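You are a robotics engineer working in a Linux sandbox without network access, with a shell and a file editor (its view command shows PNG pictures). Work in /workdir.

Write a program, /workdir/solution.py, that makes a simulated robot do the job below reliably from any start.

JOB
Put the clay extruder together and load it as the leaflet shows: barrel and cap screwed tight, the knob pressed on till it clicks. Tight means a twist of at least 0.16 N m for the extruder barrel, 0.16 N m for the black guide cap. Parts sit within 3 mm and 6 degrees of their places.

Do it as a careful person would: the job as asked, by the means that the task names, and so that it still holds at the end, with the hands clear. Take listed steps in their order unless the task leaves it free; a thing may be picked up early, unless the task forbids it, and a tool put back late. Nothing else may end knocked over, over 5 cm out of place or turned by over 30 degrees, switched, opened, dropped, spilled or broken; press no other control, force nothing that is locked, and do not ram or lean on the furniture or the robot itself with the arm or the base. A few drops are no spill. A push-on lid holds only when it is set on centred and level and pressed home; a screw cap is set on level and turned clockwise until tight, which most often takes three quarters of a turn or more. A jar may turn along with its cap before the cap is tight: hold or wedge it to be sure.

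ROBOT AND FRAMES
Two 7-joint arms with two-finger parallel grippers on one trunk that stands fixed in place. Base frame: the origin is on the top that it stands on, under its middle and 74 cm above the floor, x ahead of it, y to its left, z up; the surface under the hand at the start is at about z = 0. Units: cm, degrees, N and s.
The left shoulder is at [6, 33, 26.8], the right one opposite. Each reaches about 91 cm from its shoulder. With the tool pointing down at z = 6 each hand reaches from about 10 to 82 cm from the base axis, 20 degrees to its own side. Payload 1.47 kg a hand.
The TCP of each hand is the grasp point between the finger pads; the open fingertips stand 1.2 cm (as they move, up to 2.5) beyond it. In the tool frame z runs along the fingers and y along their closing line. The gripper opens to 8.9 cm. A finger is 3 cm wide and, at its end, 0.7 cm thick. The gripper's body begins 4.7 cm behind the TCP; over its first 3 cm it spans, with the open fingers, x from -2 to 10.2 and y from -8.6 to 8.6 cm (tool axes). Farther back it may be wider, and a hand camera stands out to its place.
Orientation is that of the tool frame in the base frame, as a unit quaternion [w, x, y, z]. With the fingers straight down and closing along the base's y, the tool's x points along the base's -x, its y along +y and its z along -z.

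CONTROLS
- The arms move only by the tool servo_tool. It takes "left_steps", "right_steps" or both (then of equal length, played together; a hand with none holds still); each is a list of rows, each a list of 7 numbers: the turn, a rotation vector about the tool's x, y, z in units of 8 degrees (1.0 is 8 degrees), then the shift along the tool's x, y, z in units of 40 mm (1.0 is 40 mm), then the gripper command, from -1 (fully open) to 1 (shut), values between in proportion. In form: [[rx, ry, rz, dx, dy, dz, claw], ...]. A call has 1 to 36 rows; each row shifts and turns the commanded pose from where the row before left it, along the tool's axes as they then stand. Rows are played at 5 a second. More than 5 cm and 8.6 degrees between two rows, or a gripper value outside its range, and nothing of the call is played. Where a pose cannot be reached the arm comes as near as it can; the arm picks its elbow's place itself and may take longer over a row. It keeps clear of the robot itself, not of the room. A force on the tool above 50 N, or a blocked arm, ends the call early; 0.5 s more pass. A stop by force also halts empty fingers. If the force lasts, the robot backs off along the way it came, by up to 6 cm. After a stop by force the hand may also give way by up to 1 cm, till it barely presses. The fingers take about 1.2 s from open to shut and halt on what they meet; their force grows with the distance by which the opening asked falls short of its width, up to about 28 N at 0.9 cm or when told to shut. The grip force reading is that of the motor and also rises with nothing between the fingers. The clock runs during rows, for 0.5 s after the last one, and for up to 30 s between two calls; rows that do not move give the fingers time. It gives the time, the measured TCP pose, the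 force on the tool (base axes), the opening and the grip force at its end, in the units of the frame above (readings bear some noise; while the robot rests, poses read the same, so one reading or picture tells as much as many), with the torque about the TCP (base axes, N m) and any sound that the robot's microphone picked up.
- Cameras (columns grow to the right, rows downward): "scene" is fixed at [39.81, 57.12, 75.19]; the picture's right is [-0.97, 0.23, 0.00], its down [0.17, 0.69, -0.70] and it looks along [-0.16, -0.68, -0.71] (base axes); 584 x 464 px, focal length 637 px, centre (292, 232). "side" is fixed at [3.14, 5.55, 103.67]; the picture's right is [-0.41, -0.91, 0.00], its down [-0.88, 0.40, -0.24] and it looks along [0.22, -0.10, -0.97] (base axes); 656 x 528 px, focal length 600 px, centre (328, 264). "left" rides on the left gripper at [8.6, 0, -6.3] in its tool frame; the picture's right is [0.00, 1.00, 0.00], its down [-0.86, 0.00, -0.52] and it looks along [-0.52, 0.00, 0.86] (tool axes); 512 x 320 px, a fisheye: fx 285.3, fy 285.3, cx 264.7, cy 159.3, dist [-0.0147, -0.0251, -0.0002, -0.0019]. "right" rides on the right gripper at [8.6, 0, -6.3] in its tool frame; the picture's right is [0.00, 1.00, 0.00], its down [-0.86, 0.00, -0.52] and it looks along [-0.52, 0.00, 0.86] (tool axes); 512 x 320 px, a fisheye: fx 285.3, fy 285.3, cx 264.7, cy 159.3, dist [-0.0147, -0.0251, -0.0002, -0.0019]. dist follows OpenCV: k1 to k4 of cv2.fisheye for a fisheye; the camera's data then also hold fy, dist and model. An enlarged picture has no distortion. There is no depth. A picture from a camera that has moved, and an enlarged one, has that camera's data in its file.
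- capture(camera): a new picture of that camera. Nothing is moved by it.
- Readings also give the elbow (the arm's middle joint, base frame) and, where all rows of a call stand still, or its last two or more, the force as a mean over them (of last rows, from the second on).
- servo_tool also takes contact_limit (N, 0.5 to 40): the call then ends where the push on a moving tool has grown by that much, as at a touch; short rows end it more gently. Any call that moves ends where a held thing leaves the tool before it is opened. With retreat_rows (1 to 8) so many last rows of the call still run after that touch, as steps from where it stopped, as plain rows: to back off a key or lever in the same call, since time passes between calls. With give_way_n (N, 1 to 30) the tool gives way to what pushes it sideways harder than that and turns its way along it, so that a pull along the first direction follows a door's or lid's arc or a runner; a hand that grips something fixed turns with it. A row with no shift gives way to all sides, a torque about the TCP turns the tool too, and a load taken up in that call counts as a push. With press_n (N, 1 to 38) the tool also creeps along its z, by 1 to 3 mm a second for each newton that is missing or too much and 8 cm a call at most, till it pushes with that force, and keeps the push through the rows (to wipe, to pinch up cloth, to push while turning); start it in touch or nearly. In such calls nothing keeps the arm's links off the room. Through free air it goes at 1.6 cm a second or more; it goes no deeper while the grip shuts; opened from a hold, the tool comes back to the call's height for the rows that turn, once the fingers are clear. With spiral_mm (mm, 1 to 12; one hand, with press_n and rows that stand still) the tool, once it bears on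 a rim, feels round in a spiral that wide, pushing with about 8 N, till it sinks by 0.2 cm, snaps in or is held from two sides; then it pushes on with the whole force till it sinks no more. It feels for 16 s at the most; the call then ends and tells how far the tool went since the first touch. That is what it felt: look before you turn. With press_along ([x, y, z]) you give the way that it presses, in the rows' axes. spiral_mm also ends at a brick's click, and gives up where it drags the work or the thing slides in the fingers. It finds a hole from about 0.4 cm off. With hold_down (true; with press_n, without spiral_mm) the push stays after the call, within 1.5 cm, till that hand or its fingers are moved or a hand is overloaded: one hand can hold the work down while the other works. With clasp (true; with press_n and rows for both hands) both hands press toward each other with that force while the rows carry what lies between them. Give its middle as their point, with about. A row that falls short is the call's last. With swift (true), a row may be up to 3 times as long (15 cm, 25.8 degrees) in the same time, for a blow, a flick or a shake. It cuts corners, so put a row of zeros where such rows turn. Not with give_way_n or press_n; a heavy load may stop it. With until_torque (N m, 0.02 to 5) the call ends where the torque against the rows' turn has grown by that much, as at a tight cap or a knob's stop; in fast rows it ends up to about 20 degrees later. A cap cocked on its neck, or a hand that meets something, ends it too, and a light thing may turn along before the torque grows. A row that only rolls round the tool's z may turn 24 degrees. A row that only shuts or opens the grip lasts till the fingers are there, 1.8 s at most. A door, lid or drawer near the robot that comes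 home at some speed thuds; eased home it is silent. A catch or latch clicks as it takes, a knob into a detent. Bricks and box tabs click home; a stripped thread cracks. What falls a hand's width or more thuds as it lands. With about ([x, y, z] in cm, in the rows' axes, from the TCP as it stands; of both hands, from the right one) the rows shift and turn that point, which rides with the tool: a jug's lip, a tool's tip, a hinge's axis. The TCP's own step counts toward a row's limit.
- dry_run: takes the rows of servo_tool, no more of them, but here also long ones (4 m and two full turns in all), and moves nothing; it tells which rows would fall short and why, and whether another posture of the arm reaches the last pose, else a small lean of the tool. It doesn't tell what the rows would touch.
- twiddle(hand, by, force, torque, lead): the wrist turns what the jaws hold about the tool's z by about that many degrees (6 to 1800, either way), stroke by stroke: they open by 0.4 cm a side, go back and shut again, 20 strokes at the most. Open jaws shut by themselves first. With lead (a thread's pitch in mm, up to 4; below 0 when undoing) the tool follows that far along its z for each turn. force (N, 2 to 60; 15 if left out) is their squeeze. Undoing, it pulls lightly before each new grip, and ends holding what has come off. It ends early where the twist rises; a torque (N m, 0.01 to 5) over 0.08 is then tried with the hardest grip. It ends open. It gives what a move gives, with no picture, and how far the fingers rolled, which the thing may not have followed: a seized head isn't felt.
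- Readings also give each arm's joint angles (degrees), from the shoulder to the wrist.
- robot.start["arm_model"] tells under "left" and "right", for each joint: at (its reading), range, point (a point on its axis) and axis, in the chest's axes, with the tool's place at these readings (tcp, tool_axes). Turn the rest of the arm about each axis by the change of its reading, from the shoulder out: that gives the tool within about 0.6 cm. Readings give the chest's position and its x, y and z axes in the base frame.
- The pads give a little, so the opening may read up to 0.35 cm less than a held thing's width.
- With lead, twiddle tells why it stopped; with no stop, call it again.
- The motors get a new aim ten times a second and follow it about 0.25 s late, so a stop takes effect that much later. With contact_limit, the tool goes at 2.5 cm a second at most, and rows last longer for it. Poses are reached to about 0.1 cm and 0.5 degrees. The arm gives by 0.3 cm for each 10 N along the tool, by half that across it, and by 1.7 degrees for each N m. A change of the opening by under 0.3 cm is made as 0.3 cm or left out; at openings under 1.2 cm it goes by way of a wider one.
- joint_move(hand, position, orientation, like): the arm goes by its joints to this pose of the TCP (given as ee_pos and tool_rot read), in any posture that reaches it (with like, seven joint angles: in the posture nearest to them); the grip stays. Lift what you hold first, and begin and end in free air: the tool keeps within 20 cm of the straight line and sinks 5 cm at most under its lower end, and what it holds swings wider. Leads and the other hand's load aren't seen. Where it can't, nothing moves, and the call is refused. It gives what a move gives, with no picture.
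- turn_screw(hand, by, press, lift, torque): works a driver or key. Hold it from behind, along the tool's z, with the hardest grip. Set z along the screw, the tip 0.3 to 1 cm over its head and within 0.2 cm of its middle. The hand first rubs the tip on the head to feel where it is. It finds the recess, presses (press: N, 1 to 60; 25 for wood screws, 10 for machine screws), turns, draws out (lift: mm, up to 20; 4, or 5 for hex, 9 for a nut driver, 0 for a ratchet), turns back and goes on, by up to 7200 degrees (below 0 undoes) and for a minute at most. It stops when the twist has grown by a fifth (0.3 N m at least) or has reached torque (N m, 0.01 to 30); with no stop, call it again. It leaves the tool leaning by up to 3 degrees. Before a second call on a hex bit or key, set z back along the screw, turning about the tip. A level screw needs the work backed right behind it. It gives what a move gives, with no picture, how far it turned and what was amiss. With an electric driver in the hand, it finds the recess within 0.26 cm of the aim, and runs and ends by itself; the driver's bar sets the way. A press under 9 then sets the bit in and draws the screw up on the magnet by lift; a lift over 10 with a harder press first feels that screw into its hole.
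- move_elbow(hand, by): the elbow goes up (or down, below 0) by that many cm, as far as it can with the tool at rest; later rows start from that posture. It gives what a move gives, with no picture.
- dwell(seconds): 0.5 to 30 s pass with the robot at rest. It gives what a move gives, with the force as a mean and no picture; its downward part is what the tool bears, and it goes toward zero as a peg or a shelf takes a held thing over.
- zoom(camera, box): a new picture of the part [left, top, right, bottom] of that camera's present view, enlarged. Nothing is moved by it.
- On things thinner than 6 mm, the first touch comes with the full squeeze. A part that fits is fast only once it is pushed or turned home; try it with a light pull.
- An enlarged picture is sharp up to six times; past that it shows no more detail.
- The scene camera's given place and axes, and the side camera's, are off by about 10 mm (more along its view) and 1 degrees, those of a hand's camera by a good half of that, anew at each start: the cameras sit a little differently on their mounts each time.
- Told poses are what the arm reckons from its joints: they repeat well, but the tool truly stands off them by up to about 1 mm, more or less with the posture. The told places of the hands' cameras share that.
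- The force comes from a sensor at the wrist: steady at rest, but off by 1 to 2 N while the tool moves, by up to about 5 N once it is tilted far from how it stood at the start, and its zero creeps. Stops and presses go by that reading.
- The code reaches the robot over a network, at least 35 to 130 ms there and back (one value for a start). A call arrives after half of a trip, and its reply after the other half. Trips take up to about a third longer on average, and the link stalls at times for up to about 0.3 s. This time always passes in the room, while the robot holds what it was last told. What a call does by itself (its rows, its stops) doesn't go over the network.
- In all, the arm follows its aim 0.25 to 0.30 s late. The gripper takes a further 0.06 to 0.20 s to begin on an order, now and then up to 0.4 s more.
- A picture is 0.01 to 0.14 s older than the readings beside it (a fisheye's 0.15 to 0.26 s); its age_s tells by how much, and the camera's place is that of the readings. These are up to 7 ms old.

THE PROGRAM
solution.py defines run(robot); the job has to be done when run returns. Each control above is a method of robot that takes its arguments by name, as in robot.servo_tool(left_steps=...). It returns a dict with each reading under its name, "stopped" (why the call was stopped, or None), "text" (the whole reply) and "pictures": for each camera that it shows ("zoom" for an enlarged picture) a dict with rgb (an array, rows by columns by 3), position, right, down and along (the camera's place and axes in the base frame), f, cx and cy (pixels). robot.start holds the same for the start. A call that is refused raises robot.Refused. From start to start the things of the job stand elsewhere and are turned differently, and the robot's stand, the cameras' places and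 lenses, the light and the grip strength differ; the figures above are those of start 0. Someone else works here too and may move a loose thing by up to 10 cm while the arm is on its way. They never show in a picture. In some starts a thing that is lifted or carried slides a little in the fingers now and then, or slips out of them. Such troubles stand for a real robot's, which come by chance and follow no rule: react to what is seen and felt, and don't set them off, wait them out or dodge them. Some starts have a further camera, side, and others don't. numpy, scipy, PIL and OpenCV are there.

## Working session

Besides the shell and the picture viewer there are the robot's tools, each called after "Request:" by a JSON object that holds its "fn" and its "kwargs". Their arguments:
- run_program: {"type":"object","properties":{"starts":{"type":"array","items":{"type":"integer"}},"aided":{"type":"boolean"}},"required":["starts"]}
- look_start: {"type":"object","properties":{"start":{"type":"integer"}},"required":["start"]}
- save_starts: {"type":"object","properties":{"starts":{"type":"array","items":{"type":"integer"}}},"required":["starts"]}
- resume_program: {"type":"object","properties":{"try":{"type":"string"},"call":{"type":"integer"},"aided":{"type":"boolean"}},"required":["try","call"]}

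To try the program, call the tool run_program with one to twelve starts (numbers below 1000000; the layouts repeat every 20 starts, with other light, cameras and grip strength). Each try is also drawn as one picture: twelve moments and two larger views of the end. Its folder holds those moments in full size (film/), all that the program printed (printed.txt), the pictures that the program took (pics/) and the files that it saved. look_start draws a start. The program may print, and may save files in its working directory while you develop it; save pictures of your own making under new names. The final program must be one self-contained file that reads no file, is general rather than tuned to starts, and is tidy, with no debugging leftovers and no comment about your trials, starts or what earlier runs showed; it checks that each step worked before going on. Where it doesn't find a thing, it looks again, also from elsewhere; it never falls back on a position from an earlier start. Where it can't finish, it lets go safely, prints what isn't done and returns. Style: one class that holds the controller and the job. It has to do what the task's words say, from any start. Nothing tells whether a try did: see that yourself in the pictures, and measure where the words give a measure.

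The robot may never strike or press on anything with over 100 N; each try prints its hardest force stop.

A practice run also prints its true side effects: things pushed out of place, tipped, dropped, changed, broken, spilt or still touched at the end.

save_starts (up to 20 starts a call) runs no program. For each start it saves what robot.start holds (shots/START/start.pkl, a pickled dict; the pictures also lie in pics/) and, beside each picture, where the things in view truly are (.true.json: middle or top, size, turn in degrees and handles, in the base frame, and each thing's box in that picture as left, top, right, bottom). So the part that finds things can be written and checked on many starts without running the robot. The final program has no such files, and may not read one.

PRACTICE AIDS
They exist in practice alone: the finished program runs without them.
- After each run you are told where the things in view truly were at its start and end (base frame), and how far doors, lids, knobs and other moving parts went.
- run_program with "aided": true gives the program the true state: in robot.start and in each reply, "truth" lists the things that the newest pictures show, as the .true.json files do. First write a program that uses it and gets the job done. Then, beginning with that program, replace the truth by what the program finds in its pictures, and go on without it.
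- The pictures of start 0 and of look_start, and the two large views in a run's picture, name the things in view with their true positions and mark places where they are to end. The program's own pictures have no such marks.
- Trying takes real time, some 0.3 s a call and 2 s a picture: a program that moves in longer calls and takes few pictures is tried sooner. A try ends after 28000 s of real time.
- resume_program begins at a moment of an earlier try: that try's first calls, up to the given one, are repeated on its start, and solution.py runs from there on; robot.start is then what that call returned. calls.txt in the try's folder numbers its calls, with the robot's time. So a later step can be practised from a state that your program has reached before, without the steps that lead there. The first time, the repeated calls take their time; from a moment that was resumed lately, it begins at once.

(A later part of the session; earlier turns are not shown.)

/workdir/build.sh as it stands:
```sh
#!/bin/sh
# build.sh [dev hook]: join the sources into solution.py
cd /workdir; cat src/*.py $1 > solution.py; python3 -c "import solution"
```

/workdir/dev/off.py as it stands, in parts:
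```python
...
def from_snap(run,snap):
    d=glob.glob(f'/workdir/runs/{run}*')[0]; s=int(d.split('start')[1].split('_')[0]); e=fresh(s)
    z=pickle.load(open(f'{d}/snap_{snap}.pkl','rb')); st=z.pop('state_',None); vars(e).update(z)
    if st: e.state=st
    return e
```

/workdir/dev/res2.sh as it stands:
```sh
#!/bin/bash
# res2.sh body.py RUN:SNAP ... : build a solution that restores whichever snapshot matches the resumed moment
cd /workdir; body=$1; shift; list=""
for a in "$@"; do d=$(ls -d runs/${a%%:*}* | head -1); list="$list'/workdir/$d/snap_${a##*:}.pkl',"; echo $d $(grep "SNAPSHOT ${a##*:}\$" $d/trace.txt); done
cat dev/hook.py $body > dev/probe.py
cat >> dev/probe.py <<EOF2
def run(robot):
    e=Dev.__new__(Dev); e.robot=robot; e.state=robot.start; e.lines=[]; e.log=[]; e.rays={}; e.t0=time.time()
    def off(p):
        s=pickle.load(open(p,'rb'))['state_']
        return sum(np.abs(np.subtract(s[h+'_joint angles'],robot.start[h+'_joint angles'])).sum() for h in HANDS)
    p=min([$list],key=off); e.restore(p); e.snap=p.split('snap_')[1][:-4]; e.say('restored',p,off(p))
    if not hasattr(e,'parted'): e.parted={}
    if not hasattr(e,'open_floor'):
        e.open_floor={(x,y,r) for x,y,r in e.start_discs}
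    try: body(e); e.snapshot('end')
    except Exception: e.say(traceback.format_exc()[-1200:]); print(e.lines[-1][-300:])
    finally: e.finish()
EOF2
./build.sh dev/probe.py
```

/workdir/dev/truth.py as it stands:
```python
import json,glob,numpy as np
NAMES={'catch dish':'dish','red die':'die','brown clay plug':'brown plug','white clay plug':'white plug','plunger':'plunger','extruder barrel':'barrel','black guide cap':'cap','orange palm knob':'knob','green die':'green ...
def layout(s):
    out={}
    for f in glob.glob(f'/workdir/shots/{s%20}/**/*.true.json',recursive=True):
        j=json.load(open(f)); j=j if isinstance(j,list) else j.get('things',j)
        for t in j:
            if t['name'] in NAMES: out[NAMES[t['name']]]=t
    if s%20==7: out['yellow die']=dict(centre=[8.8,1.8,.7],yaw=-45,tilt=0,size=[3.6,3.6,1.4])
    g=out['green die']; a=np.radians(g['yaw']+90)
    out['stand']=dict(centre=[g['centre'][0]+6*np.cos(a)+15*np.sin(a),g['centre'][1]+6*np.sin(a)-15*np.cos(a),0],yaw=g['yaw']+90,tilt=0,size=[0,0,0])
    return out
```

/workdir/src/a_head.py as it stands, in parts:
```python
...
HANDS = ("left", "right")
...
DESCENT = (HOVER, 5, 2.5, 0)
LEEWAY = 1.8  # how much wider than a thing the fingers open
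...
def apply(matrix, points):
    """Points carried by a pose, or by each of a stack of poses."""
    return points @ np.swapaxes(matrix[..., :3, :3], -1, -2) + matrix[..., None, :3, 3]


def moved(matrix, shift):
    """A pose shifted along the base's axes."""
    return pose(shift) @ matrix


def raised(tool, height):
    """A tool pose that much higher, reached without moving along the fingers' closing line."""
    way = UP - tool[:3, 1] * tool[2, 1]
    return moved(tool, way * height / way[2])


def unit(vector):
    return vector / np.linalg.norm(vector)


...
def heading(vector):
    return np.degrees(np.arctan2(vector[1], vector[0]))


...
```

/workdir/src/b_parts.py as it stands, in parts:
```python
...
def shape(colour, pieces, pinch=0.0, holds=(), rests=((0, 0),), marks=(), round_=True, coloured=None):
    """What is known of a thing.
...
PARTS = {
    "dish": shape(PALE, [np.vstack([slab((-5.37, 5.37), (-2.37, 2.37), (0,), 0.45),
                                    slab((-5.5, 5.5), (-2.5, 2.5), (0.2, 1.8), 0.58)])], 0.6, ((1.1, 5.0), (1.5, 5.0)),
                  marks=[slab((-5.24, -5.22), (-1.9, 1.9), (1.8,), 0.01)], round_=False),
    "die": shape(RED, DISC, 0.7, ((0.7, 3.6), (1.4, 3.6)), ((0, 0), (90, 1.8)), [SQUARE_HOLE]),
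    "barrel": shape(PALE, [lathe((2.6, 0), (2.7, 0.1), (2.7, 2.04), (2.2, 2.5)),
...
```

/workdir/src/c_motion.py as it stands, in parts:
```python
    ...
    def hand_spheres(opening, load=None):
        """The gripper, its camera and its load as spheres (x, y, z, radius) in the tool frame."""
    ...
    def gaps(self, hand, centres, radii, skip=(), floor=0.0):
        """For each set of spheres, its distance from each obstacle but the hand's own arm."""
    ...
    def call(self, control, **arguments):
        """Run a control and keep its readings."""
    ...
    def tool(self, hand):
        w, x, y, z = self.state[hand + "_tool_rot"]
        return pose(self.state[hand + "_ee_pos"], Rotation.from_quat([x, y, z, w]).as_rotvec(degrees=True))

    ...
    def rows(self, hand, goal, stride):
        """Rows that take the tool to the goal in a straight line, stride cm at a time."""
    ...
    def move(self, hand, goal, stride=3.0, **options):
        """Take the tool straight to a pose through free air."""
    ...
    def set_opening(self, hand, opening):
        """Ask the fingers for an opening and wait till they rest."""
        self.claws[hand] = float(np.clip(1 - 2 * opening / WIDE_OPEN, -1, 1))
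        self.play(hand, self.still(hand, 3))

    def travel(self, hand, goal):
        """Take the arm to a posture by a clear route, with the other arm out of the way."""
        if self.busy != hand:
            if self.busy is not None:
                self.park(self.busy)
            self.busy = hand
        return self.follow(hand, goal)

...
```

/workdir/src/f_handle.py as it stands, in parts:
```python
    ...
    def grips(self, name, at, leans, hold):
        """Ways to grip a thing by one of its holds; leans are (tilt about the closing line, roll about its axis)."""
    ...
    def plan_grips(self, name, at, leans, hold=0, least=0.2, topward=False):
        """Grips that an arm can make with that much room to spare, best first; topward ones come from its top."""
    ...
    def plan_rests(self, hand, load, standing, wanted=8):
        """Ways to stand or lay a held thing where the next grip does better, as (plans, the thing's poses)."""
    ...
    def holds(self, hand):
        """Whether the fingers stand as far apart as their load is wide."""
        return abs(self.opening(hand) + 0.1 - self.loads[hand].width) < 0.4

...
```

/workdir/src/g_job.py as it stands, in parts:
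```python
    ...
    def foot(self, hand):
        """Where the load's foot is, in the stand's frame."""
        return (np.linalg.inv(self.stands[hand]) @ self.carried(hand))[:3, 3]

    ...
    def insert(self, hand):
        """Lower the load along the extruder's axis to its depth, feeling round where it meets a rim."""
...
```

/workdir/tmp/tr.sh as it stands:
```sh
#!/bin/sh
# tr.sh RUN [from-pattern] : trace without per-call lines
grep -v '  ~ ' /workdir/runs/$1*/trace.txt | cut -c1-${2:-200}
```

```bash
cd /workdir; grep -h "real " runs/045*/trace.txt | tr '\n' ' '; sh tmp/tr.sh 045_start71 170 | sed -n '3p;12,20p'; cat > tmp/p6.py <<'EOF'
import sys; sys.path.insert(0,'dev')
from off import *
e=from_snap(sys.argv[1],sys.argv[2]); n=sys.argv[3]; at=e.things[n]; print(at.round(2), e.busy, e.arms['left'].foot, 'leaflet',e.leaflet[:2,3],heading(e.leaflet[:,0]))
tilts=[(t,0) for t in (0,15,-15,35,-35,45,-45,55)]
for leans in ([(0,0)],tilts):
  G=e.grips(n,at,leans,0); print(len(G))
  w=PARTS[n].holds[0][1]; sp=np.unique(np.vstack([e.hand_spheres(w),e.hand_spheres(w+LEEWAY)]),axis=0)
  paths=np.array([[raised(g.tool,h) for h in DESCENT] for g in G]); c=apply(paths,sp[:,:3])
  for hand in HANDS:
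    gap=e.gaps(hand,c,sp[:,3],[n],floor=-50).min(axis=1); k=np.argsort(-gap.min(axis=1))[:5]
    print(hand,[(G[i].lean[0],round(heading(G[i].tool[:,1])-90),round(float(gap[i].min()),2),int(gap[i].argmin())-gap.shape[1]) for i in k], 'clear',(gap.min(axis=1)>0.2).sum())
  P=e.plan_grips(n,at,leans); print('plans',[(p.hand,p.grip.lean,round(p.cost,1)) for p in P[:6]])
  for p in P[:3]: print('  rests',[len(e.plan_rests(p.hand,p.grip.load,s,1)[0]) for s in(True,False)])
EOF
python3 tmp/p6.py 045_start71 die die
```

```text
[498 1161s] real 1210s [194 431s] real 713s [357 864s] real 872s [548 1244s] real 1164s [320 685s] real 752s [443 1058s] real 1089s [242 423s] real 504s [445 991s] real 967s [406 959s] real 918s [436 1034s] real 1136s [78 102s] surveyed leaflet [53.75  0.33  0.  ] [0. 0. 0.] dis 0.81/0.1 die 0.83/0.1 bar 0.86/0.1 bro 0.92/0.1 whi 0.93/0.1 plu 0.85/0.1 cap 0.93/0.2 kno 0.86/0.1 gre 0.89
[105 178s] feel dish q 0.59 0.59 open 5.02 d [ 0. -0.  0.] [0.  0.1 0. ] mid [-3.89 -0.05  2.19] err [ 0.24 -0.08 -0.19] true z 2.6 tilt 1 yaw -90.0 vs -0
[107 183s] sink left [ 0.05 -0.01  0.45] foot [-2.69 -0.01  0.66] F [-0.2, -0.1, 0.4] [0.03, -0.05, -0.01]
[110 190s] sink left [-0.33 -0.01 -0.04] foot [-1.68 -0.    0.72] F [-0.7, -0.2, 0.3] [0.01, -0.01, -0.02]
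[113 194s] inspect dish q 0.77 err [-0.   -0.03  0.15] true z 1.7 tilt 0 yaw -90.0 vs 0
[113 194s] check dish [-1.88  0.03  0.95] [-0.1 -0.8  0.1]
[113 194s] SNAPSHOT die
[113 194s] TROUBLE no grip reaches the die
[114 198s] SNAPSHOT die2
[114 198s] TROUBLE no grip reaches the die
[[ 1.   -0.    0.   11.4 ]
 [ 0.    1.    0.   25.25]
 [ 0.    0.    1.    0.  ]
 [ 0.    0.    0.    1.  ]] left [ 6.   33.02  0.  ] leaflet [53.75  0.33] 0.0
24
left [(0, -255, -2.5, -23), (0, -210, -2.5, -23), (0, -225, -2.5, -23), (0, -240, -2.5, -23), (0, -60, -2.5, -23)] clear 0
right [(0, -30, -5.17, -1), (0, 15, -5.2, -1), (0, -165, -5.2, -1), (0, -225, -5.31, -1), (0, 0, -5.38, -1)] clear 0
plans []
192
left [(55, -60, 0.36, -23), (-45, -240, 0.18, -23), (55, -45, 0.14, -23), (-35, -240, 0.09, -23), (-45, -225, -0.04, -23)] clear 1
right [(-45, -240, 0.18, -23), (-45, -225, -0.04, -23), (-45, -255, -0.4, -23), (-45, 90, -0.5, -23), (-45, -210, -0.5, -23)] clear 0
plans []
```

```bash
cd /workdir && sh tmp/tr.sh 027_start51 170 | grep -E 'hover die'; grep -n -A32 'def grips' tmp/src_v2/f_handle.py; grep -n -A14 'def plan_grips' tmp/src_v2/f_handle.py; grep -n -A22 'def choose_grip' tmp/src_v2/f_handle.py;  grep -n -A8 'def prisms' tmp/src_v2/c_motion.py
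```

```text
[111 199s] hover die left cost 9.3 yaw -240 lean (-45, 0) score 0.00 err [ 0.09 -0.11  0.  ] true z 0.7 tilt 0 yaw 122.0 vs -0
[136 249s] hover die right cost 2.3 yaw 0 lean (0, 0) score 0.82 err [-0.08  0.03  0.  ] true z 0.7 tilt 0 yaw 90.0 vs -0
5:    def grips(name, at, leans):
6-        """Ways to grip a thing at a pose; leans are (tilt about the closing line, roll about a lying thing's axis)."""
7-        part = PARTS[name]
8-        poses = [at, at @ pose(UP * part.height, (0, 180, 0))] if name in REVERSIBLE else [at]
9-        standing = max(there[2, 2] for there in poses) > 0.9
10-        tip = fingertip(part.width)
11-        corners = np.array([(x, side * (part.width + LEEWAY + 1.4) / 2, tip) for x in (-1.55, 1.55) for side in (-1, 1)])
12-        spot = np.array([[0, 0, part.pinch + 0.5 if standing else part.waist]])
13-        if name == "dish":  # by the end that stays clear of the stand's ring
14-            spot[0, 0] = -3.6
15-            choices = [(at @ pose(turn=(0, 0, end)), heading(at[:, 0]) + turn) for end in (0, 180) for turn in (0, 180)]
16-        elif abs(at[2, 2]) > 0.9:
17-            choices = [(max(poses, key=lambda there: there[2, 2]), yaw) for yaw in range(0, 360, 15)]
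18-        else:
19-            choices = [(there, heading(at[:, 2]) + turn) for there in poses for turn in (0, 180)]
20-        found = []
21-        for (there, yaw), (tilt, roll) in product(choices, leans):
22-            tool = downward(apply(there, spot)[0], yaw, tilt)
23-            tool = tool @ pose((1.2 * np.sin(np.radians(tilt)), 0, 0.5 - tip) if standing else (0, 0, 1.2 - tip))
24-            rolled = there @ pose(turn=(0, 0, roll))
25-            tool = rolled @ np.linalg.inv(there) @ tool
26-            tool = raised(tool, max(0.25 - apply(tool, corners)[:, 2].min(), 0))
27-            topward = tool[:3, 2] @ there[:3, 2] < -0.4
28-            if topward:  # the fingertips also have to clear what it is stood on
29-                tool = moved(tool, there[:3, 2] * max(0.25 - apply(np.linalg.inv(there) @ tool, corners)[:, 2].min(), 0))
30-            found.append(SimpleNamespace(tool=tool, at=rolled, lean=(tilt, roll), topward=topward,
31-                                         lowest=apply(tool, corners)[:, 2].min(),
32-                                         load=SimpleNamespace(name=name, pose=np.linalg.inv(tool) @ rolled),
33-                                         cost=abs((yaw + 180) % 360 - 180) / 120 + abs(tilt) / 30 + abs(roll) / 10))
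34-        return found
35-
36-    def plan_grips(self, name, at, leans, least, topward=False):
37-        """Grips that an arm can make with that much room to spare, best first; topward ones come from its top."""
36:    def plan_grips(self, name, at, leans, least, topward=False):
37-        """Grips that an arm can make with that much room to spare, best first; topward ones come from its top."""
38-        grips = [grip for grip in self.grips(name, at, leans) if grip.topward or not topward]
39-        paths = [[raised(grip.tool, height) for height in DESCENT] for grip in grips]
40-        spheres = self.hand_spheres(PARTS[name].width + LEEWAY)
41-        plans = []
42-        for hand in HANDS if grips else ():
43-            for cost, index, posture in self.rank(hand, paths, [grip.cost for grip in grips], spheres, [name], least):
44-                plans.append(SimpleNamespace(cost=cost + 1.5 * (hand != self.busy), hand=hand, grip=grips[index],
45-                                             posture=posture))
46-        return sorted(plans, key=lambda plan: plan.cost)
47-
48-    def plan_rests(self, hand, load, standing, wanted=8):
49-        """Ways to stand or lay a held thing where the next grip does better, as (plans, the thing's poses)."""
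50-        name = load.name
77:    def choose_grip(self, name):
78-        """Grips from straight above if the thing stands and there is room; else grips to set it down better."""
79-        at = self.things[name]
80-        if at[2, 2] > 0.9:
81-            options = [((0,), (0,), None), ((15, -15, 30, -30, 45, -45), (0,), True)]
82-        else:
83-            options = [((45, 35, 55, -35, -45), (0,), True), ((0, 15, -15, 30, -30, 45), (0,), False),
84-                       ((0, 20, -20, 40), (12, -12, 24, -24), False)]
85-        chosen = []
86-        for detour, (tilts, rolls, standing) in enumerate(options):
87-            plans = self.plan_grips(name, at, list(product(tilts, rolls)), 0.2, topward=standing)[:12]
88-            useful = (plan for plan in plans if standing is None or self.plan_rests(plan.hand, plan.grip.load, standing, 1)[0])
89-            chosen += [(plan.cost + 5 * detour, plan) for plan in islice(useful, 3)]
90-            if any(cost < 9 + 5 * detour for cost, _ in chosen):
91-                break
92-        if not chosen:
93-            raise Trouble(f"no grip reaches the {name}")
94-        return [plan for _, plan in sorted(chosen, key=lambda choice: choice[0])]
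95-
96-    def approach(self, name):
97-        """Bring a hand over a thing, till the thing is seen to lie as the grip supposes; gives the hand and the grip."""
98-        for _ in range(5):
99-            if name not in self.things:
108:    def prisms(self, skip=()):
109-        """Everything low that stands on the table, except what is named."""
110-        found = list(ROBOT_PRISMS)
111-        if "feet" not in skip:  # the berth that the robot keeps round its arms' feet
112-            found += [prism(pose(arm.foot), rounding=radius, heights=(0, top))
113-                      for arm in self.arms.values() for radius, top in ((7.5, 15.5), (6.3, 30))]
114-        if self.stand is not None and "stand" not in skip:
115-            found += [prism(self.stand, (7.35, 5), 0, (0, 1.1), offset=-1.15),
116-                      prism(self.stand, (1.2, 7.2), 0, (0, 0.9)), prism(self.stand, (2.3, 1.6), 0, (0, 5.9), 3.5),
```

```bash
cd /workdir && ls runs/045_start74/ | grep white; python3 tmp/p6.py 045_start74 white_plug3 'white plug'; sh tmp/tr.sh 045_start74 170 | grep -E 'DROP|LAND|pinned|TROUB' | head -12; cat > tmp/b.py <<'EOF'
def body(e):
    n='die'; at=e.things[n]; h='left'; foot=e.arms[h].foot
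    for tilt in (-45,55,0):
        P=[p for p in e.plan_grips(n,moved(at,unit((at[:3,3]-foot)*[1,1,0])*(1.5 if tilt else 5)),[(tilt,0)]) if p.hand==h]
        if not P: print('none',tilt); continue
        p=P[0]; e.travel(h,p.posture); e.set_opening(h,5.4); w=unit((foot-at[:3,3])*[1,1,0])
        e.move(h,raised(p.grip.tool,3))
        sp=e.hand_spheres(5.4)
        for d in np.arange(1,5.1,0.5):
            g=moved(raised(p.grip.tool,3),w*d); r=e.call('dry_run',left_steps=e.rows(h,g,30))
            c=apply(g,sp[:,:3]); gap=np.hypot(*(c[:,:2]-foot[:2]).T)-sp[:,3]; k=gap.argmin()
            print(tilt,d,f'nearest {gap[k]:.2f} z {c[k,2]:.1f} sphere {sp[k].round(1)}',r['text'][:110].replace('\n',' '))
        e.move(h,raised(p.grip.tool,11))
EOF
dev/res2.sh tmp/b.py 045_start71:die
```

```text
snap_white_plug.pkl
snap_white_plug10.pkl
snap_white_plug2.pkl
snap_white_plug3.pkl
snap_white_plug4.pkl
snap_white_plug5.pkl
snap_white_plug6.pkl
snap_white_plug7.pkl
snap_white_plug8.pkl
snap_white_plug9.pkl
snap_white_plug_held.pkl
[[  0.49   0.87   0.    41.9 ]
 [ -0.87   0.49   0.   -28.59]
 [  0.     0.     1.     0.  ]
 [  0.     0.     0.     1.  ]] right [ 5.97 33.01  0.  ] leaflet [44.5 -5. ] -12.0
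24
left [(0, 45, -0.99, -2), (0, 60, -1.03, -2), (0, 90, -1.07, -2), (0, 75, -1.1, -2), (0, -105, -1.34, -2)] clear 0
right [(0, 45, -0.99, -2), (0, 60, -1.03, -2), (0, 90, -1.07, -2), (0, 75, -1.1, -2), (0, -105, -1.34, -2)] clear 0
plans []
192
left [(55, -105, 0.12, -2), (-15, 75, -0.05, -2), (15, -105, -0.05, -2), (-45, 75, -0.07, -2), (45, -105, -0.07, -2)] clear 0
right [(55, -105, 0.12, -2), (-15, 75, -0.05, -2), (15, -105, -0.05, -2), (-45, 75, -0.07, -2), (45, -105, -0.07, -2)] clear 0
plans []
[96 169s] DROP dish from [-3.19  6.62  3.68] up 1.0
[96 169s] TROUBLE the right hand was stopped: test drop
[102 178s] LANDED dish [-3.46  6.91  1.5 ] base [29.1, -2.1, 1.5] tilt 11
[236 493s] DROP white plug from [  9.5  -19.54  14.08] up 1.0
[236 493s] TROUBLE the right arm was stopped: stopped: test drop
[242 501s] LANDED white plug [  9.46 -19.43   1.2 ] base [41.9, -28.5, 1.2] tilt 0
[253 517s] pinned white plug [ 41.94 -28.67   1.21] views 3 q 0.73 tilt 3 err [-0.  -0.1  0. ] true z 1.2 tilt 0 yaw -151.0 vs 120
[253 517s] TROUBLE no grip reaches the white plug
[268 549s] pinned white plug [ 41.9  -28.67   1.21] views 3 q 0.79 tilt 4 err [ 0.   -0.09 -0.05] true z 1.2 tilt 0 yaw -151.0 vs -61
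[268 549s] TROUBLE no grip reaches the white plug
[269 563s] TROUBLE no grip reaches the white plug
[284 586s] pinned white plug [ 41.9  -28.71   1.21] views 3 q 0.74 tilt 5 err [-0.02 -0.11 -0.04] true z 1.2 tilt 0 yaw -151.0 vs -180
runs/045_start71 [113 194s] SNAPSHOT die
```

Request:
{"fn": "resume_program", "kwargs": {"try": "045_start71", "call": 113, "aided": true}}

```text
start 71: the program ran to its end; ended at 201 s after 4 calls; force stops 0; side effects: none; picture: runs/046_start71/film.png
truly, at the start (base frame, cm): catch dish middle [41.2, 38.4, 0.9], turned 35.0 degrees; red die middle [11.4, 25.3, 0.7], turned 122.0 degrees; brown clay plug middle [49.9, 1.7, 1.2], turned 107.0 degrees; white clay plug middle [41.0, -14.5, 1.2], turned -91.0 degrees; plunger middle [23.0, -3.2, 3.4], turned 16.0 degrees; extruder barrel middle [43.3, 18.6, 2.5], turned 3.0 degrees; black guide cap middle [23.2, -11.6, 0.8], turned 30.0 degrees; orange palm knob middle [31.5, -29.8, 1.1], turned -78.0 degrees; green die middle [26.5, 21.0, 0.7], turned -90.0 degrees; yellow die middle [27.5, 35.0, 0.7], turned -90.0 degrees; clay extruder leaflet middle [63.3, 0.8, 13.3], turned -90.0 degrees
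truly, at the end (base frame, cm): catch dish middle [30.6, 6.1, 1.7], turned -90.0 degrees; red die middle [11.4, 25.3, 0.7], turned 122.0 degrees; brown clay plug middle [49.9, 1.7, 1.2], turned 107.0 degrees; white clay plug middle [41.0, -14.5, 1.2], turned -91.0 degrees; plunger middle [23.0, -3.2, 3.4], turned 16.0 degrees; extruder barrel middle [43.3, 18.6, 2.5], turned 3.0 degrees; black guide cap middle [23.2, -11.6, 0.8], turned 30.0 degrees; orange palm knob middle [31.5, -29.8, 1.1], turned -78.0 degrees; green die middle [26.5, 21.0, 0.7], turned -90.0 degrees; yellow die middle [27.5, 35.0, 0.7], turned -90.0 degrees
wrist_torque'],'o',r[h+'_opening'],r[h+'_grasp_force'],{k:str(v)[:200] for k,v in extra.items() if not k.startswith('stopped in')} or '')
                                                                                                                       ~^^^^^^^^^^^^^^^
KeyError: 'left_ft_force'
```

```bash
cd /workdir && sed -i "s/r=e.call('dry_run',/r=e.robot.dry_run(/" tmp/b.py && dev/res2.sh tmp/b.py 045_start71:die;  sh tmp/tr.sh 045_start76 220 | sed -n '8,60p' | grep -v SNAP | cut -c1-170;
```

```text
runs/045_start71 [113 194s] SNAPSHOT die
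[106 176s] pinned dish [46.69 42.1   0.9 ] views 3 q 0.84 tilt 0 err [-0.1  -0.34  0.09] true z 0.9 tilt 0 yaw 164.0 vs 74
[109 183s] hover dish left cost 1.0 yaw -106 lean (0, 0) hold 0 score 0.86 err [-0.11 -0.26 -0.  ] true z 0.9 tilt 0 yaw 164.0 vs 74
[111 188s] inspect dish q 0.38 err [-0.02 -0.05  0.  ] true z 0.9 tilt 0 yaw 164.0 vs 74
[117 200s] DROP dish from [14.13 36.14 10.37] up 1.0
[117 200s] TROUBLE the left hand was stopped: test drop
[123 209s] LANDED dish [14.47 36.97  0.91] base [46.9, 43.0, 0.9] tilt 0
[132 223s] pinned dish [46.81 42.66  0.9 ] views 3 q 0.78 tilt 1 err [-0.11 -0.28  0.08] true z 0.9 tilt 0 yaw 165.0 vs 75
[135 231s] hover dish left cost 1.0 yaw -105 lean (0, 0) hold 0 score 0.82 err [-0.13 -0.24  0.  ] true z 0.9 tilt 0 yaw 165.0 vs 75
[137 236s] inspect dish q 0.40 err [-0.04 -0.    0.  ] true z 0.9 tilt 0 yaw 165.0 vs 75
[142 243s] feel dish q 0.59 0.59 open 5.01 d [-0.04 -0.01 -0.04] [-0.  -1.2  0.1] mid [-3.65 -0.01  1.95] err [-0.07 -0.07  0.05] true z 11.9 tilt 0 yaw 165.0 vs -105
[147 251s] feel dish q 0.52 0.52 open 5.01 d [-0.03  0.    0.15] [ 0.   1.4 -0. ] mid [-3.68 -0.01  2.1 ] err [ 0.1  -0.03  0.05] true z 10.0 tilt 3 yaw -90.0 vs 0
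[150 256s] feel dish q 0.62 0.62 open 5.01 d [ 0.01 -0.    0.01] [-0.   0.1  0. ] mid [-3.67 -0.02  2.11] err [0.09 0.   0.01] true z 2.6 tilt 1 yaw -90.0 vs 0
[151 260s] TROUBLE the left hand was stopped in row 14 (left hand): the force on the tool changed by as much as was asked; the commanded pose now lies on the row's line, 
[157 270s] inspect dish q 0.40 err [-0.01 -2.47 -0.26] true z 1.9 tilt 5 yaw -91.0 vs -0
[161 277s] inspect dish q 0.30 err [ 0.04 -2.45 -0.26] true z 1.9 tilt 5 yaw -91.0 vs -0
[163 280s] TROUBLE the left hand was stopped in row 6 (left hand): the force on the tool changed by as much as was asked; the commanded pose now lies on the row's line, a
[167 287s] inspect dish q 0.35 err [ 0.03 -2.56 -0.13] true z 1.9 tilt 5 yaw -91.0 vs -0
[171 294s] inspect dish q 0.27 err [-0.01 -2.41 -0.13] true z 1.9 tilt 5 yaw -91.0 vs -0
[173 297s] TROUBLE the left hand was stopped in row 6 (left hand): the force on the tool changed by as much as was asked; the commanded pose now lies on the row's line, a
[180 311s] inspect dish q 0.29 err [ 0.02 -2.3  -0.13] true z 1.9 tilt 5 yaw -91.0 vs -0
[182 314s] TROUBLE the left hand was stopped in row 6 (left hand): the force on the tool changed by as much as was asked; the commanded pose now lies on the row's line, a
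[186 321s] inspect dish q 0.40 err [ 0.12 -2.45 -0.34] true z 1.9 tilt 5 yaw -91.0 vs -0
[190 330s] inspect dish q 0.29 err [ 0.15 -2.35 -0.34] true z 1.9 tilt 5 yaw -91.0 vs -0
[194 336s] TROUBLE the dish has slipped out
[202 349s] inspect dish q 0.38 err [-0.01 -2.31 -0.19] true z 1.7 tilt 0 yaw -91.0 vs -0
[206 358s] inspect dish q 0.32 err [-0.   -2.18 -0.18] true z 1.7 tilt 0 yaw -91.0 vs -0
[209 363s] TROUBLE the dish has slipped out
[216 375s] inspect dish q 0.36 err [ 0.05 -2.33 -0.11] true z 1.7 tilt 0 yaw -90.0 vs -0
[220 385s] inspect dish q 0.32 err [ 0.04 -2.18 -0.11] true z 1.7 tilt 0 yaw -90.0 vs -0
[223 390s] TROUBLE the dish has slipped out
[229 400s] inspect dish q 0.39 err [-0.23 -2.26  0.07] true z 1.7 tilt 0 yaw -90.0 vs -0
[233 407s] inspect dish q 0.33 err [-0.29 -2.09  0.07] true z 1.7 tilt 0 yaw -90.0 vs -1
[235 410s] TROUBLE the left hand was stopped in row 6 (left hand): the force on the tool changed by as much as was asked; the commanded pose now lies on the row's line, a
[242 423s] real 504s
```

Request:
{"fn": "resume_program", "kwargs": {"try": "045_start71", "call": 113, "aided": true}}

```text
start 71: the program ran to its end; ended at 203 s after 13 calls; force stops 0; side effects: none; picture: runs/047_start71/film.png
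truly, at the start (base frame, cm): catch dish middle [41.2, 38.4, 0.9], turned 35.0 degrees; red die middle [11.4, 25.3, 0.7], turned 122.0 degrees; brown clay plug middle [49.9, 1.7, 1.2], turned 107.0 degrees; white clay plug middle [41.0, -14.5, 1.2], turned -91.0 degrees; plunger middle [23.0, -3.2, 3.4], turned 16.0 degrees; extruder barrel middle [43.3, 18.6, 2.5], turned 3.0 degrees; black guide cap middle [23.2, -11.6, 0.8], turned 30.0 degrees; orange palm knob middle [31.5, -29.8, 1.1], turned -78.0 degrees; green die middle [26.5, 21.0, 0.7], turned -90.0 degrees; yellow die middle [27.5, 35.0, 0.7], turned -90.0 degrees; clay extruder leaflet middle [63.3, 0.8, 13.3], turned -90.0 degrees
truly, at the end (base frame, cm): catch dish middle [30.6, 6.1, 1.7], turned -90.0 degrees; red die middle [11.4, 25.3, 0.7], turned 122.0 degrees; brown clay plug middle [49.9, 1.7, 1.2], turned 107.0 degrees; white clay plug middle [41.0, -14.5, 1.2], turned -91.0 degrees; plunger middle [23.0, -3.2, 3.4], turned 16.0 degrees; extruder barrel middle [43.3, 18.6, 2.5], turned 3.0 degrees; black guide cap middle [23.2, -11.6, 0.8], turned 30.0 degrees; orange palm knob middle [31.5, -29.8, 1.1], turned -78.0 degrees; green die middle [26.5, 21.0, 0.7], turned -90.0 degrees; yellow die middle [27.5, 35.0, 0.7], turned -90.0 degrees
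-45 1.0 nearest 8.51 z 5.7 sphere [-1.1  3.1  1.7  0.5] every row is in reach
-45 1.5 nearest 8.04 z 5.7 sphere [-1.1  3.1  1.7  0.5] every row is in reach
-45 2.0 nearest 7.57 z 5.7 sphere [-1.1  3.1  1.7  0.5] every row is in reach
-45 2.5 nearest 7.11 z 5.7 sphere [-1.1  3.1  1.7  0.5] left hand would fall short: row 1 (row 1: the arm would meet the robot's body; short by 0.8 cm and 0.0 degrees
-45 3.0 nearest 6.65 z 5.7 sphere [-1.1  3.1  1.7  0.5] left hand would fall short: row 1 (row 1: the arm would meet the robot's body; short by 1.2 cm and 0.0 degrees
-45 3.5 nearest 6.20 z 5.7 sphere [-1.1  3.1  1.7  0.5] left hand would fall short: row 1 (row 1: the arm would meet the robot's body; short by 1.8 cm and 0.0 degrees
-45 4.0 nearest 5.76 z 5.7 sphere [-1.1  3.1  1.7  0.5] left hand would fall short: row 1 (row 1: the arm would meet the robot's body; short by 2.3 cm and 0.0 degrees
-45 4.5 nearest 5.32 z 5.7 sphere [-1.1  3.1  1.7  0.5] left hand would fall short: row 1 (row 1: the arm would meet the robot's body; short by 2.8 cm and 0.0 degrees
-45 5.0 nearest 4.90 z 5.7 sphere [-1.1  3.1  1.7  0.5] left hand would fall short: row 1 (row 1: the arm would meet the robot's body; short by 3.3 cm and 0.0 degrees
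none 55
none 0
```

```bash
cd /workdir && awk -F'[][ ]' '$2>=147 && $2<=163' runs/045_start76/trace.txt | cut -c1-215; sh tmp/tr.sh 045_start78 200 | grep -v SNAP | tail -32 | head -20
```

```text
[147 251s] feel dish q 0.52 0.52 open 5.01 d [-0.03  0.    0.15] [ 0.   1.4 -0. ] mid [-3.68 -0.01  2.1 ] err [ 0.1  -0.03  0.05] true z 10.0 tilt 3 yaw -90.0 vs 0
[148 255s]   ~ servo l 16 [-6.88 -6.62  4.68] yaw 0.1 [0.34 0.11] F [0.3, -0.2, 0.0] [0.03, 0.04, -0.01] o 5.01 27.1  miss [-0.04 -0.03 -0.11]
[149 256s]   ~ servo l 2 [-6.87 -6.62  4.7 ] yaw 0.1 [0.34 0.11] F [0.4, -0.3, 0.0] [0.03, 0.06, -0.01] o 5.01 27.1  miss [ 0.01 -0.01 -0.09]
[150 256s] feel dish q 0.62 0.62 open 5.01 d [ 0.01 -0.    0.01] [-0.   0.1  0. ] mid [-3.67 -0.02  2.11] err [0.09 0.   0.01] true z 2.6 tilt 1 yaw -90.0 vs 0
[151 260s]   ~ servo l 15 [-6.71 -1.32  5.11] yaw -0.0 [ 0.57 -0.23] F [0.5, -1.3, 0.9] [-0.05, 0.06, -0.02] o 1.6 0.7 {'stopped': "stopped in row 14 (left hand): the force on the tool changed by as much as was aske
[151 260s] TROUBLE the left hand was stopped in row 14 (left hand): the force on the tool changed by as much as was asked; the commanded pose now lies on the row's line, as far along as the tool got
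[153 265s]   ~ servo l 3 [-6.73 -1.77  5.22] yaw -0.1 [ 0.92 -1.26] F [0.3, -0.2, 0.4] [0.02, 0.04, -0.02] o 6.83 0.0 
[154 266s]   ~ servo l 2 [-6.73 -1.77  5.22] yaw -0.1 [ 0.92 -1.26] F [0.1, 0.0, 0.3] [0.0, 0.01, -0.02] o 6.83 0.0  miss [ 0.01  0.01 -0.02]
[155 268s]   ~ servo l 5 [-6.71 -1.24  8.05] yaw -0.1 [ 0.34 -0.34] F [0.1, -0.1, 0.2] [0.01, -0.01, -0.02] o 6.83 0.1  miss [ 0.03  0.47 -0.19]
[156 270s]   ~ servo l 5 [-6.8  -1.23 11.05] yaw -0.1 [ 0.34 -0.34] F [-0.2, 0.0, 0.3] [0.0, -0.04, -0.02] o 6.83 0.1  miss [-0.09 -0.01  0.  ]
[157 270s] inspect dish q 0.40 err [-0.01 -2.47 -0.26] true z 1.9 tilt 5 yaw -91.0 vs -0
[159 273s]   ~ servo l 3 [-6.84 -2.13 14.6 ] yaw -0.1 [0.   0.46] F [0.4, 0.0, 0.1] [0.0, 0.06, 0.0] o 6.83 0.1 
[160 277s]   ~ servo l 4 [-6.89 -2.12  5.86] yaw -0.1 [0.   0.46] F [0.1, 0.2, 0.2] [-0.04, 0.01, 0.0] o 6.83 0.1  miss [-0.02  0.   -0.01]
[161 277s] inspect dish q 0.30 err [ 0.04 -2.45 -0.26] true z 1.9 tilt 5 yaw -91.0 vs -0
[162 279s]   ~ servo l 2 [-6.91 -2.1   5.38] yaw -0.1 [0.   0.46] F [0.0, 0.2, 0.0] [-0.04, 0.0, -0.01] o 6.83 0.1  miss [-0.08 -0.    0.01]
[163 280s]   ~ servo l 6 [-6.8  -2.19  4.1 ] yaw -0.0 [0.11 0.57] F [0.4, -0.1, 1.5] [0.06, 0.03, -0.01] o 6.83 0.1 {'stopped': "stopped in row 6 (left hand): the force on the tool changed by as much as was asked; t
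[163 280s] TROUBLE the left hand was stopped in row 6 (left hand): the force on the tool changed by as much as was asked; the commanded pose now lies on the row's line, as far along as the tool got
[324 697s] sink left [0.05 0.01 0.34] foot [ 0.03  0.01 12.53] F [-0.5, 1.1, 0.9] [-0.16, -0.1, 0.0]
[327 701s] inspect plunger q 0.61 err [-0.01  0.08  0.12] true z 15.9 tilt 0 yaw -58.0 vs 0
[327 701s] check plunger [-0.01 -0.03 12.62] [-0.2 -0.3 -0. ]
[331 707s] hover cap left cost 0.8 yaw 0 lean (0, 0) hold 0 score 0.93 err [-0.03  0.04  0.  ] true z 0.8 tilt 0 yaw 174.0 vs -0
[333 712s] inspect cap q 0.62 err [0.02 0.07 0.01] true z 0.8 tilt 0 yaw 174.0 vs -0
[338 719s] feel cap q 0.72 0.72 open 5.56 d [ 0.01  0.05 -0.07] [-0.  -0.3  0. ] mid [0.06 0.05 1.69] err [-0.04  0.13  0.07] true z 11.8 tilt 0 yaw 174.0 vs -0
[341 723s] feel cap q 0.84 0.84 open 5.56 d [-0.  0. -0.] [-0. -0.  0.] mid [0.06 0.05 1.69] err [-0.05  0.01  0.01] true z 25.2 tilt 0 yaw 174.0 vs 0
[346 745s] sink left [-0.03 -0.03  0.46] foot [-0.03 -0.03 13.82] F [-1.2, 0.6, 0.2] [-0.16, -0.12, 0.02]
[351 837s] inspect cap q 0.86 err [-0.03 -0.01  0.03] true z 14.0 tilt 0 yaw -178.0 vs -0
[351 837s] check cap [-0.06 -0.11 13.23] [-0.3 -0.  -0.5]
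[354 842s] hover knob left cost 0.7 yaw 0 lean (0, 0) hold 0 score 0.85 err [-0.02  0.01  0.  ] true z 1.1 tilt 0 yaw 141.0 vs -0
[356 847s] inspect knob q 0.97 err [-0.01  0.02  0.02] true z 1.1 tilt 0 yaw 141.0 vs 1
[361 855s] feel knob q 0.79 0.79 open 3.74 d [ 0.    0.05 -0.02] [-0.  -0.3 -0. ] mid [-0.03  0.05  1.55] err [-0.1   0.05  0.06] true z 12.1 tilt 0 yaw 141.0 vs 1
[364 860s] DROP knob from [  7.62 -16.98  16.6 ] up 1.0
[364 860s] TROUBLE the left arm was stopped: stopped: test drop
[370 870s] LANDED knob [  4.76 -13.74   1.1 ] base [27.3, -7.7, 1.1] tilt 180
[379 882s] pinned knob [27.25 -7.69  1.1 ] views 3 q 0.92 tilt 179 err [-0.    0.04  0.09] true z 1.1 tilt 180 yaw -78.0 vs 179
[382 903s] hover knob left cost 3.2 yaw 15 lean (-45, 0) hold 0 score 0.00 err [-0.    0.04  0.  ] true z 1.1 tilt 180 yaw -78.0 vs -1
[383 903s] hollow knob 0.6974375270051737 0.34913287
[385 908s] inspect knob q 0.65 err [0.1  0.11 0.02] true z 1.1 tilt 180 yaw -78.0 vs -2
```

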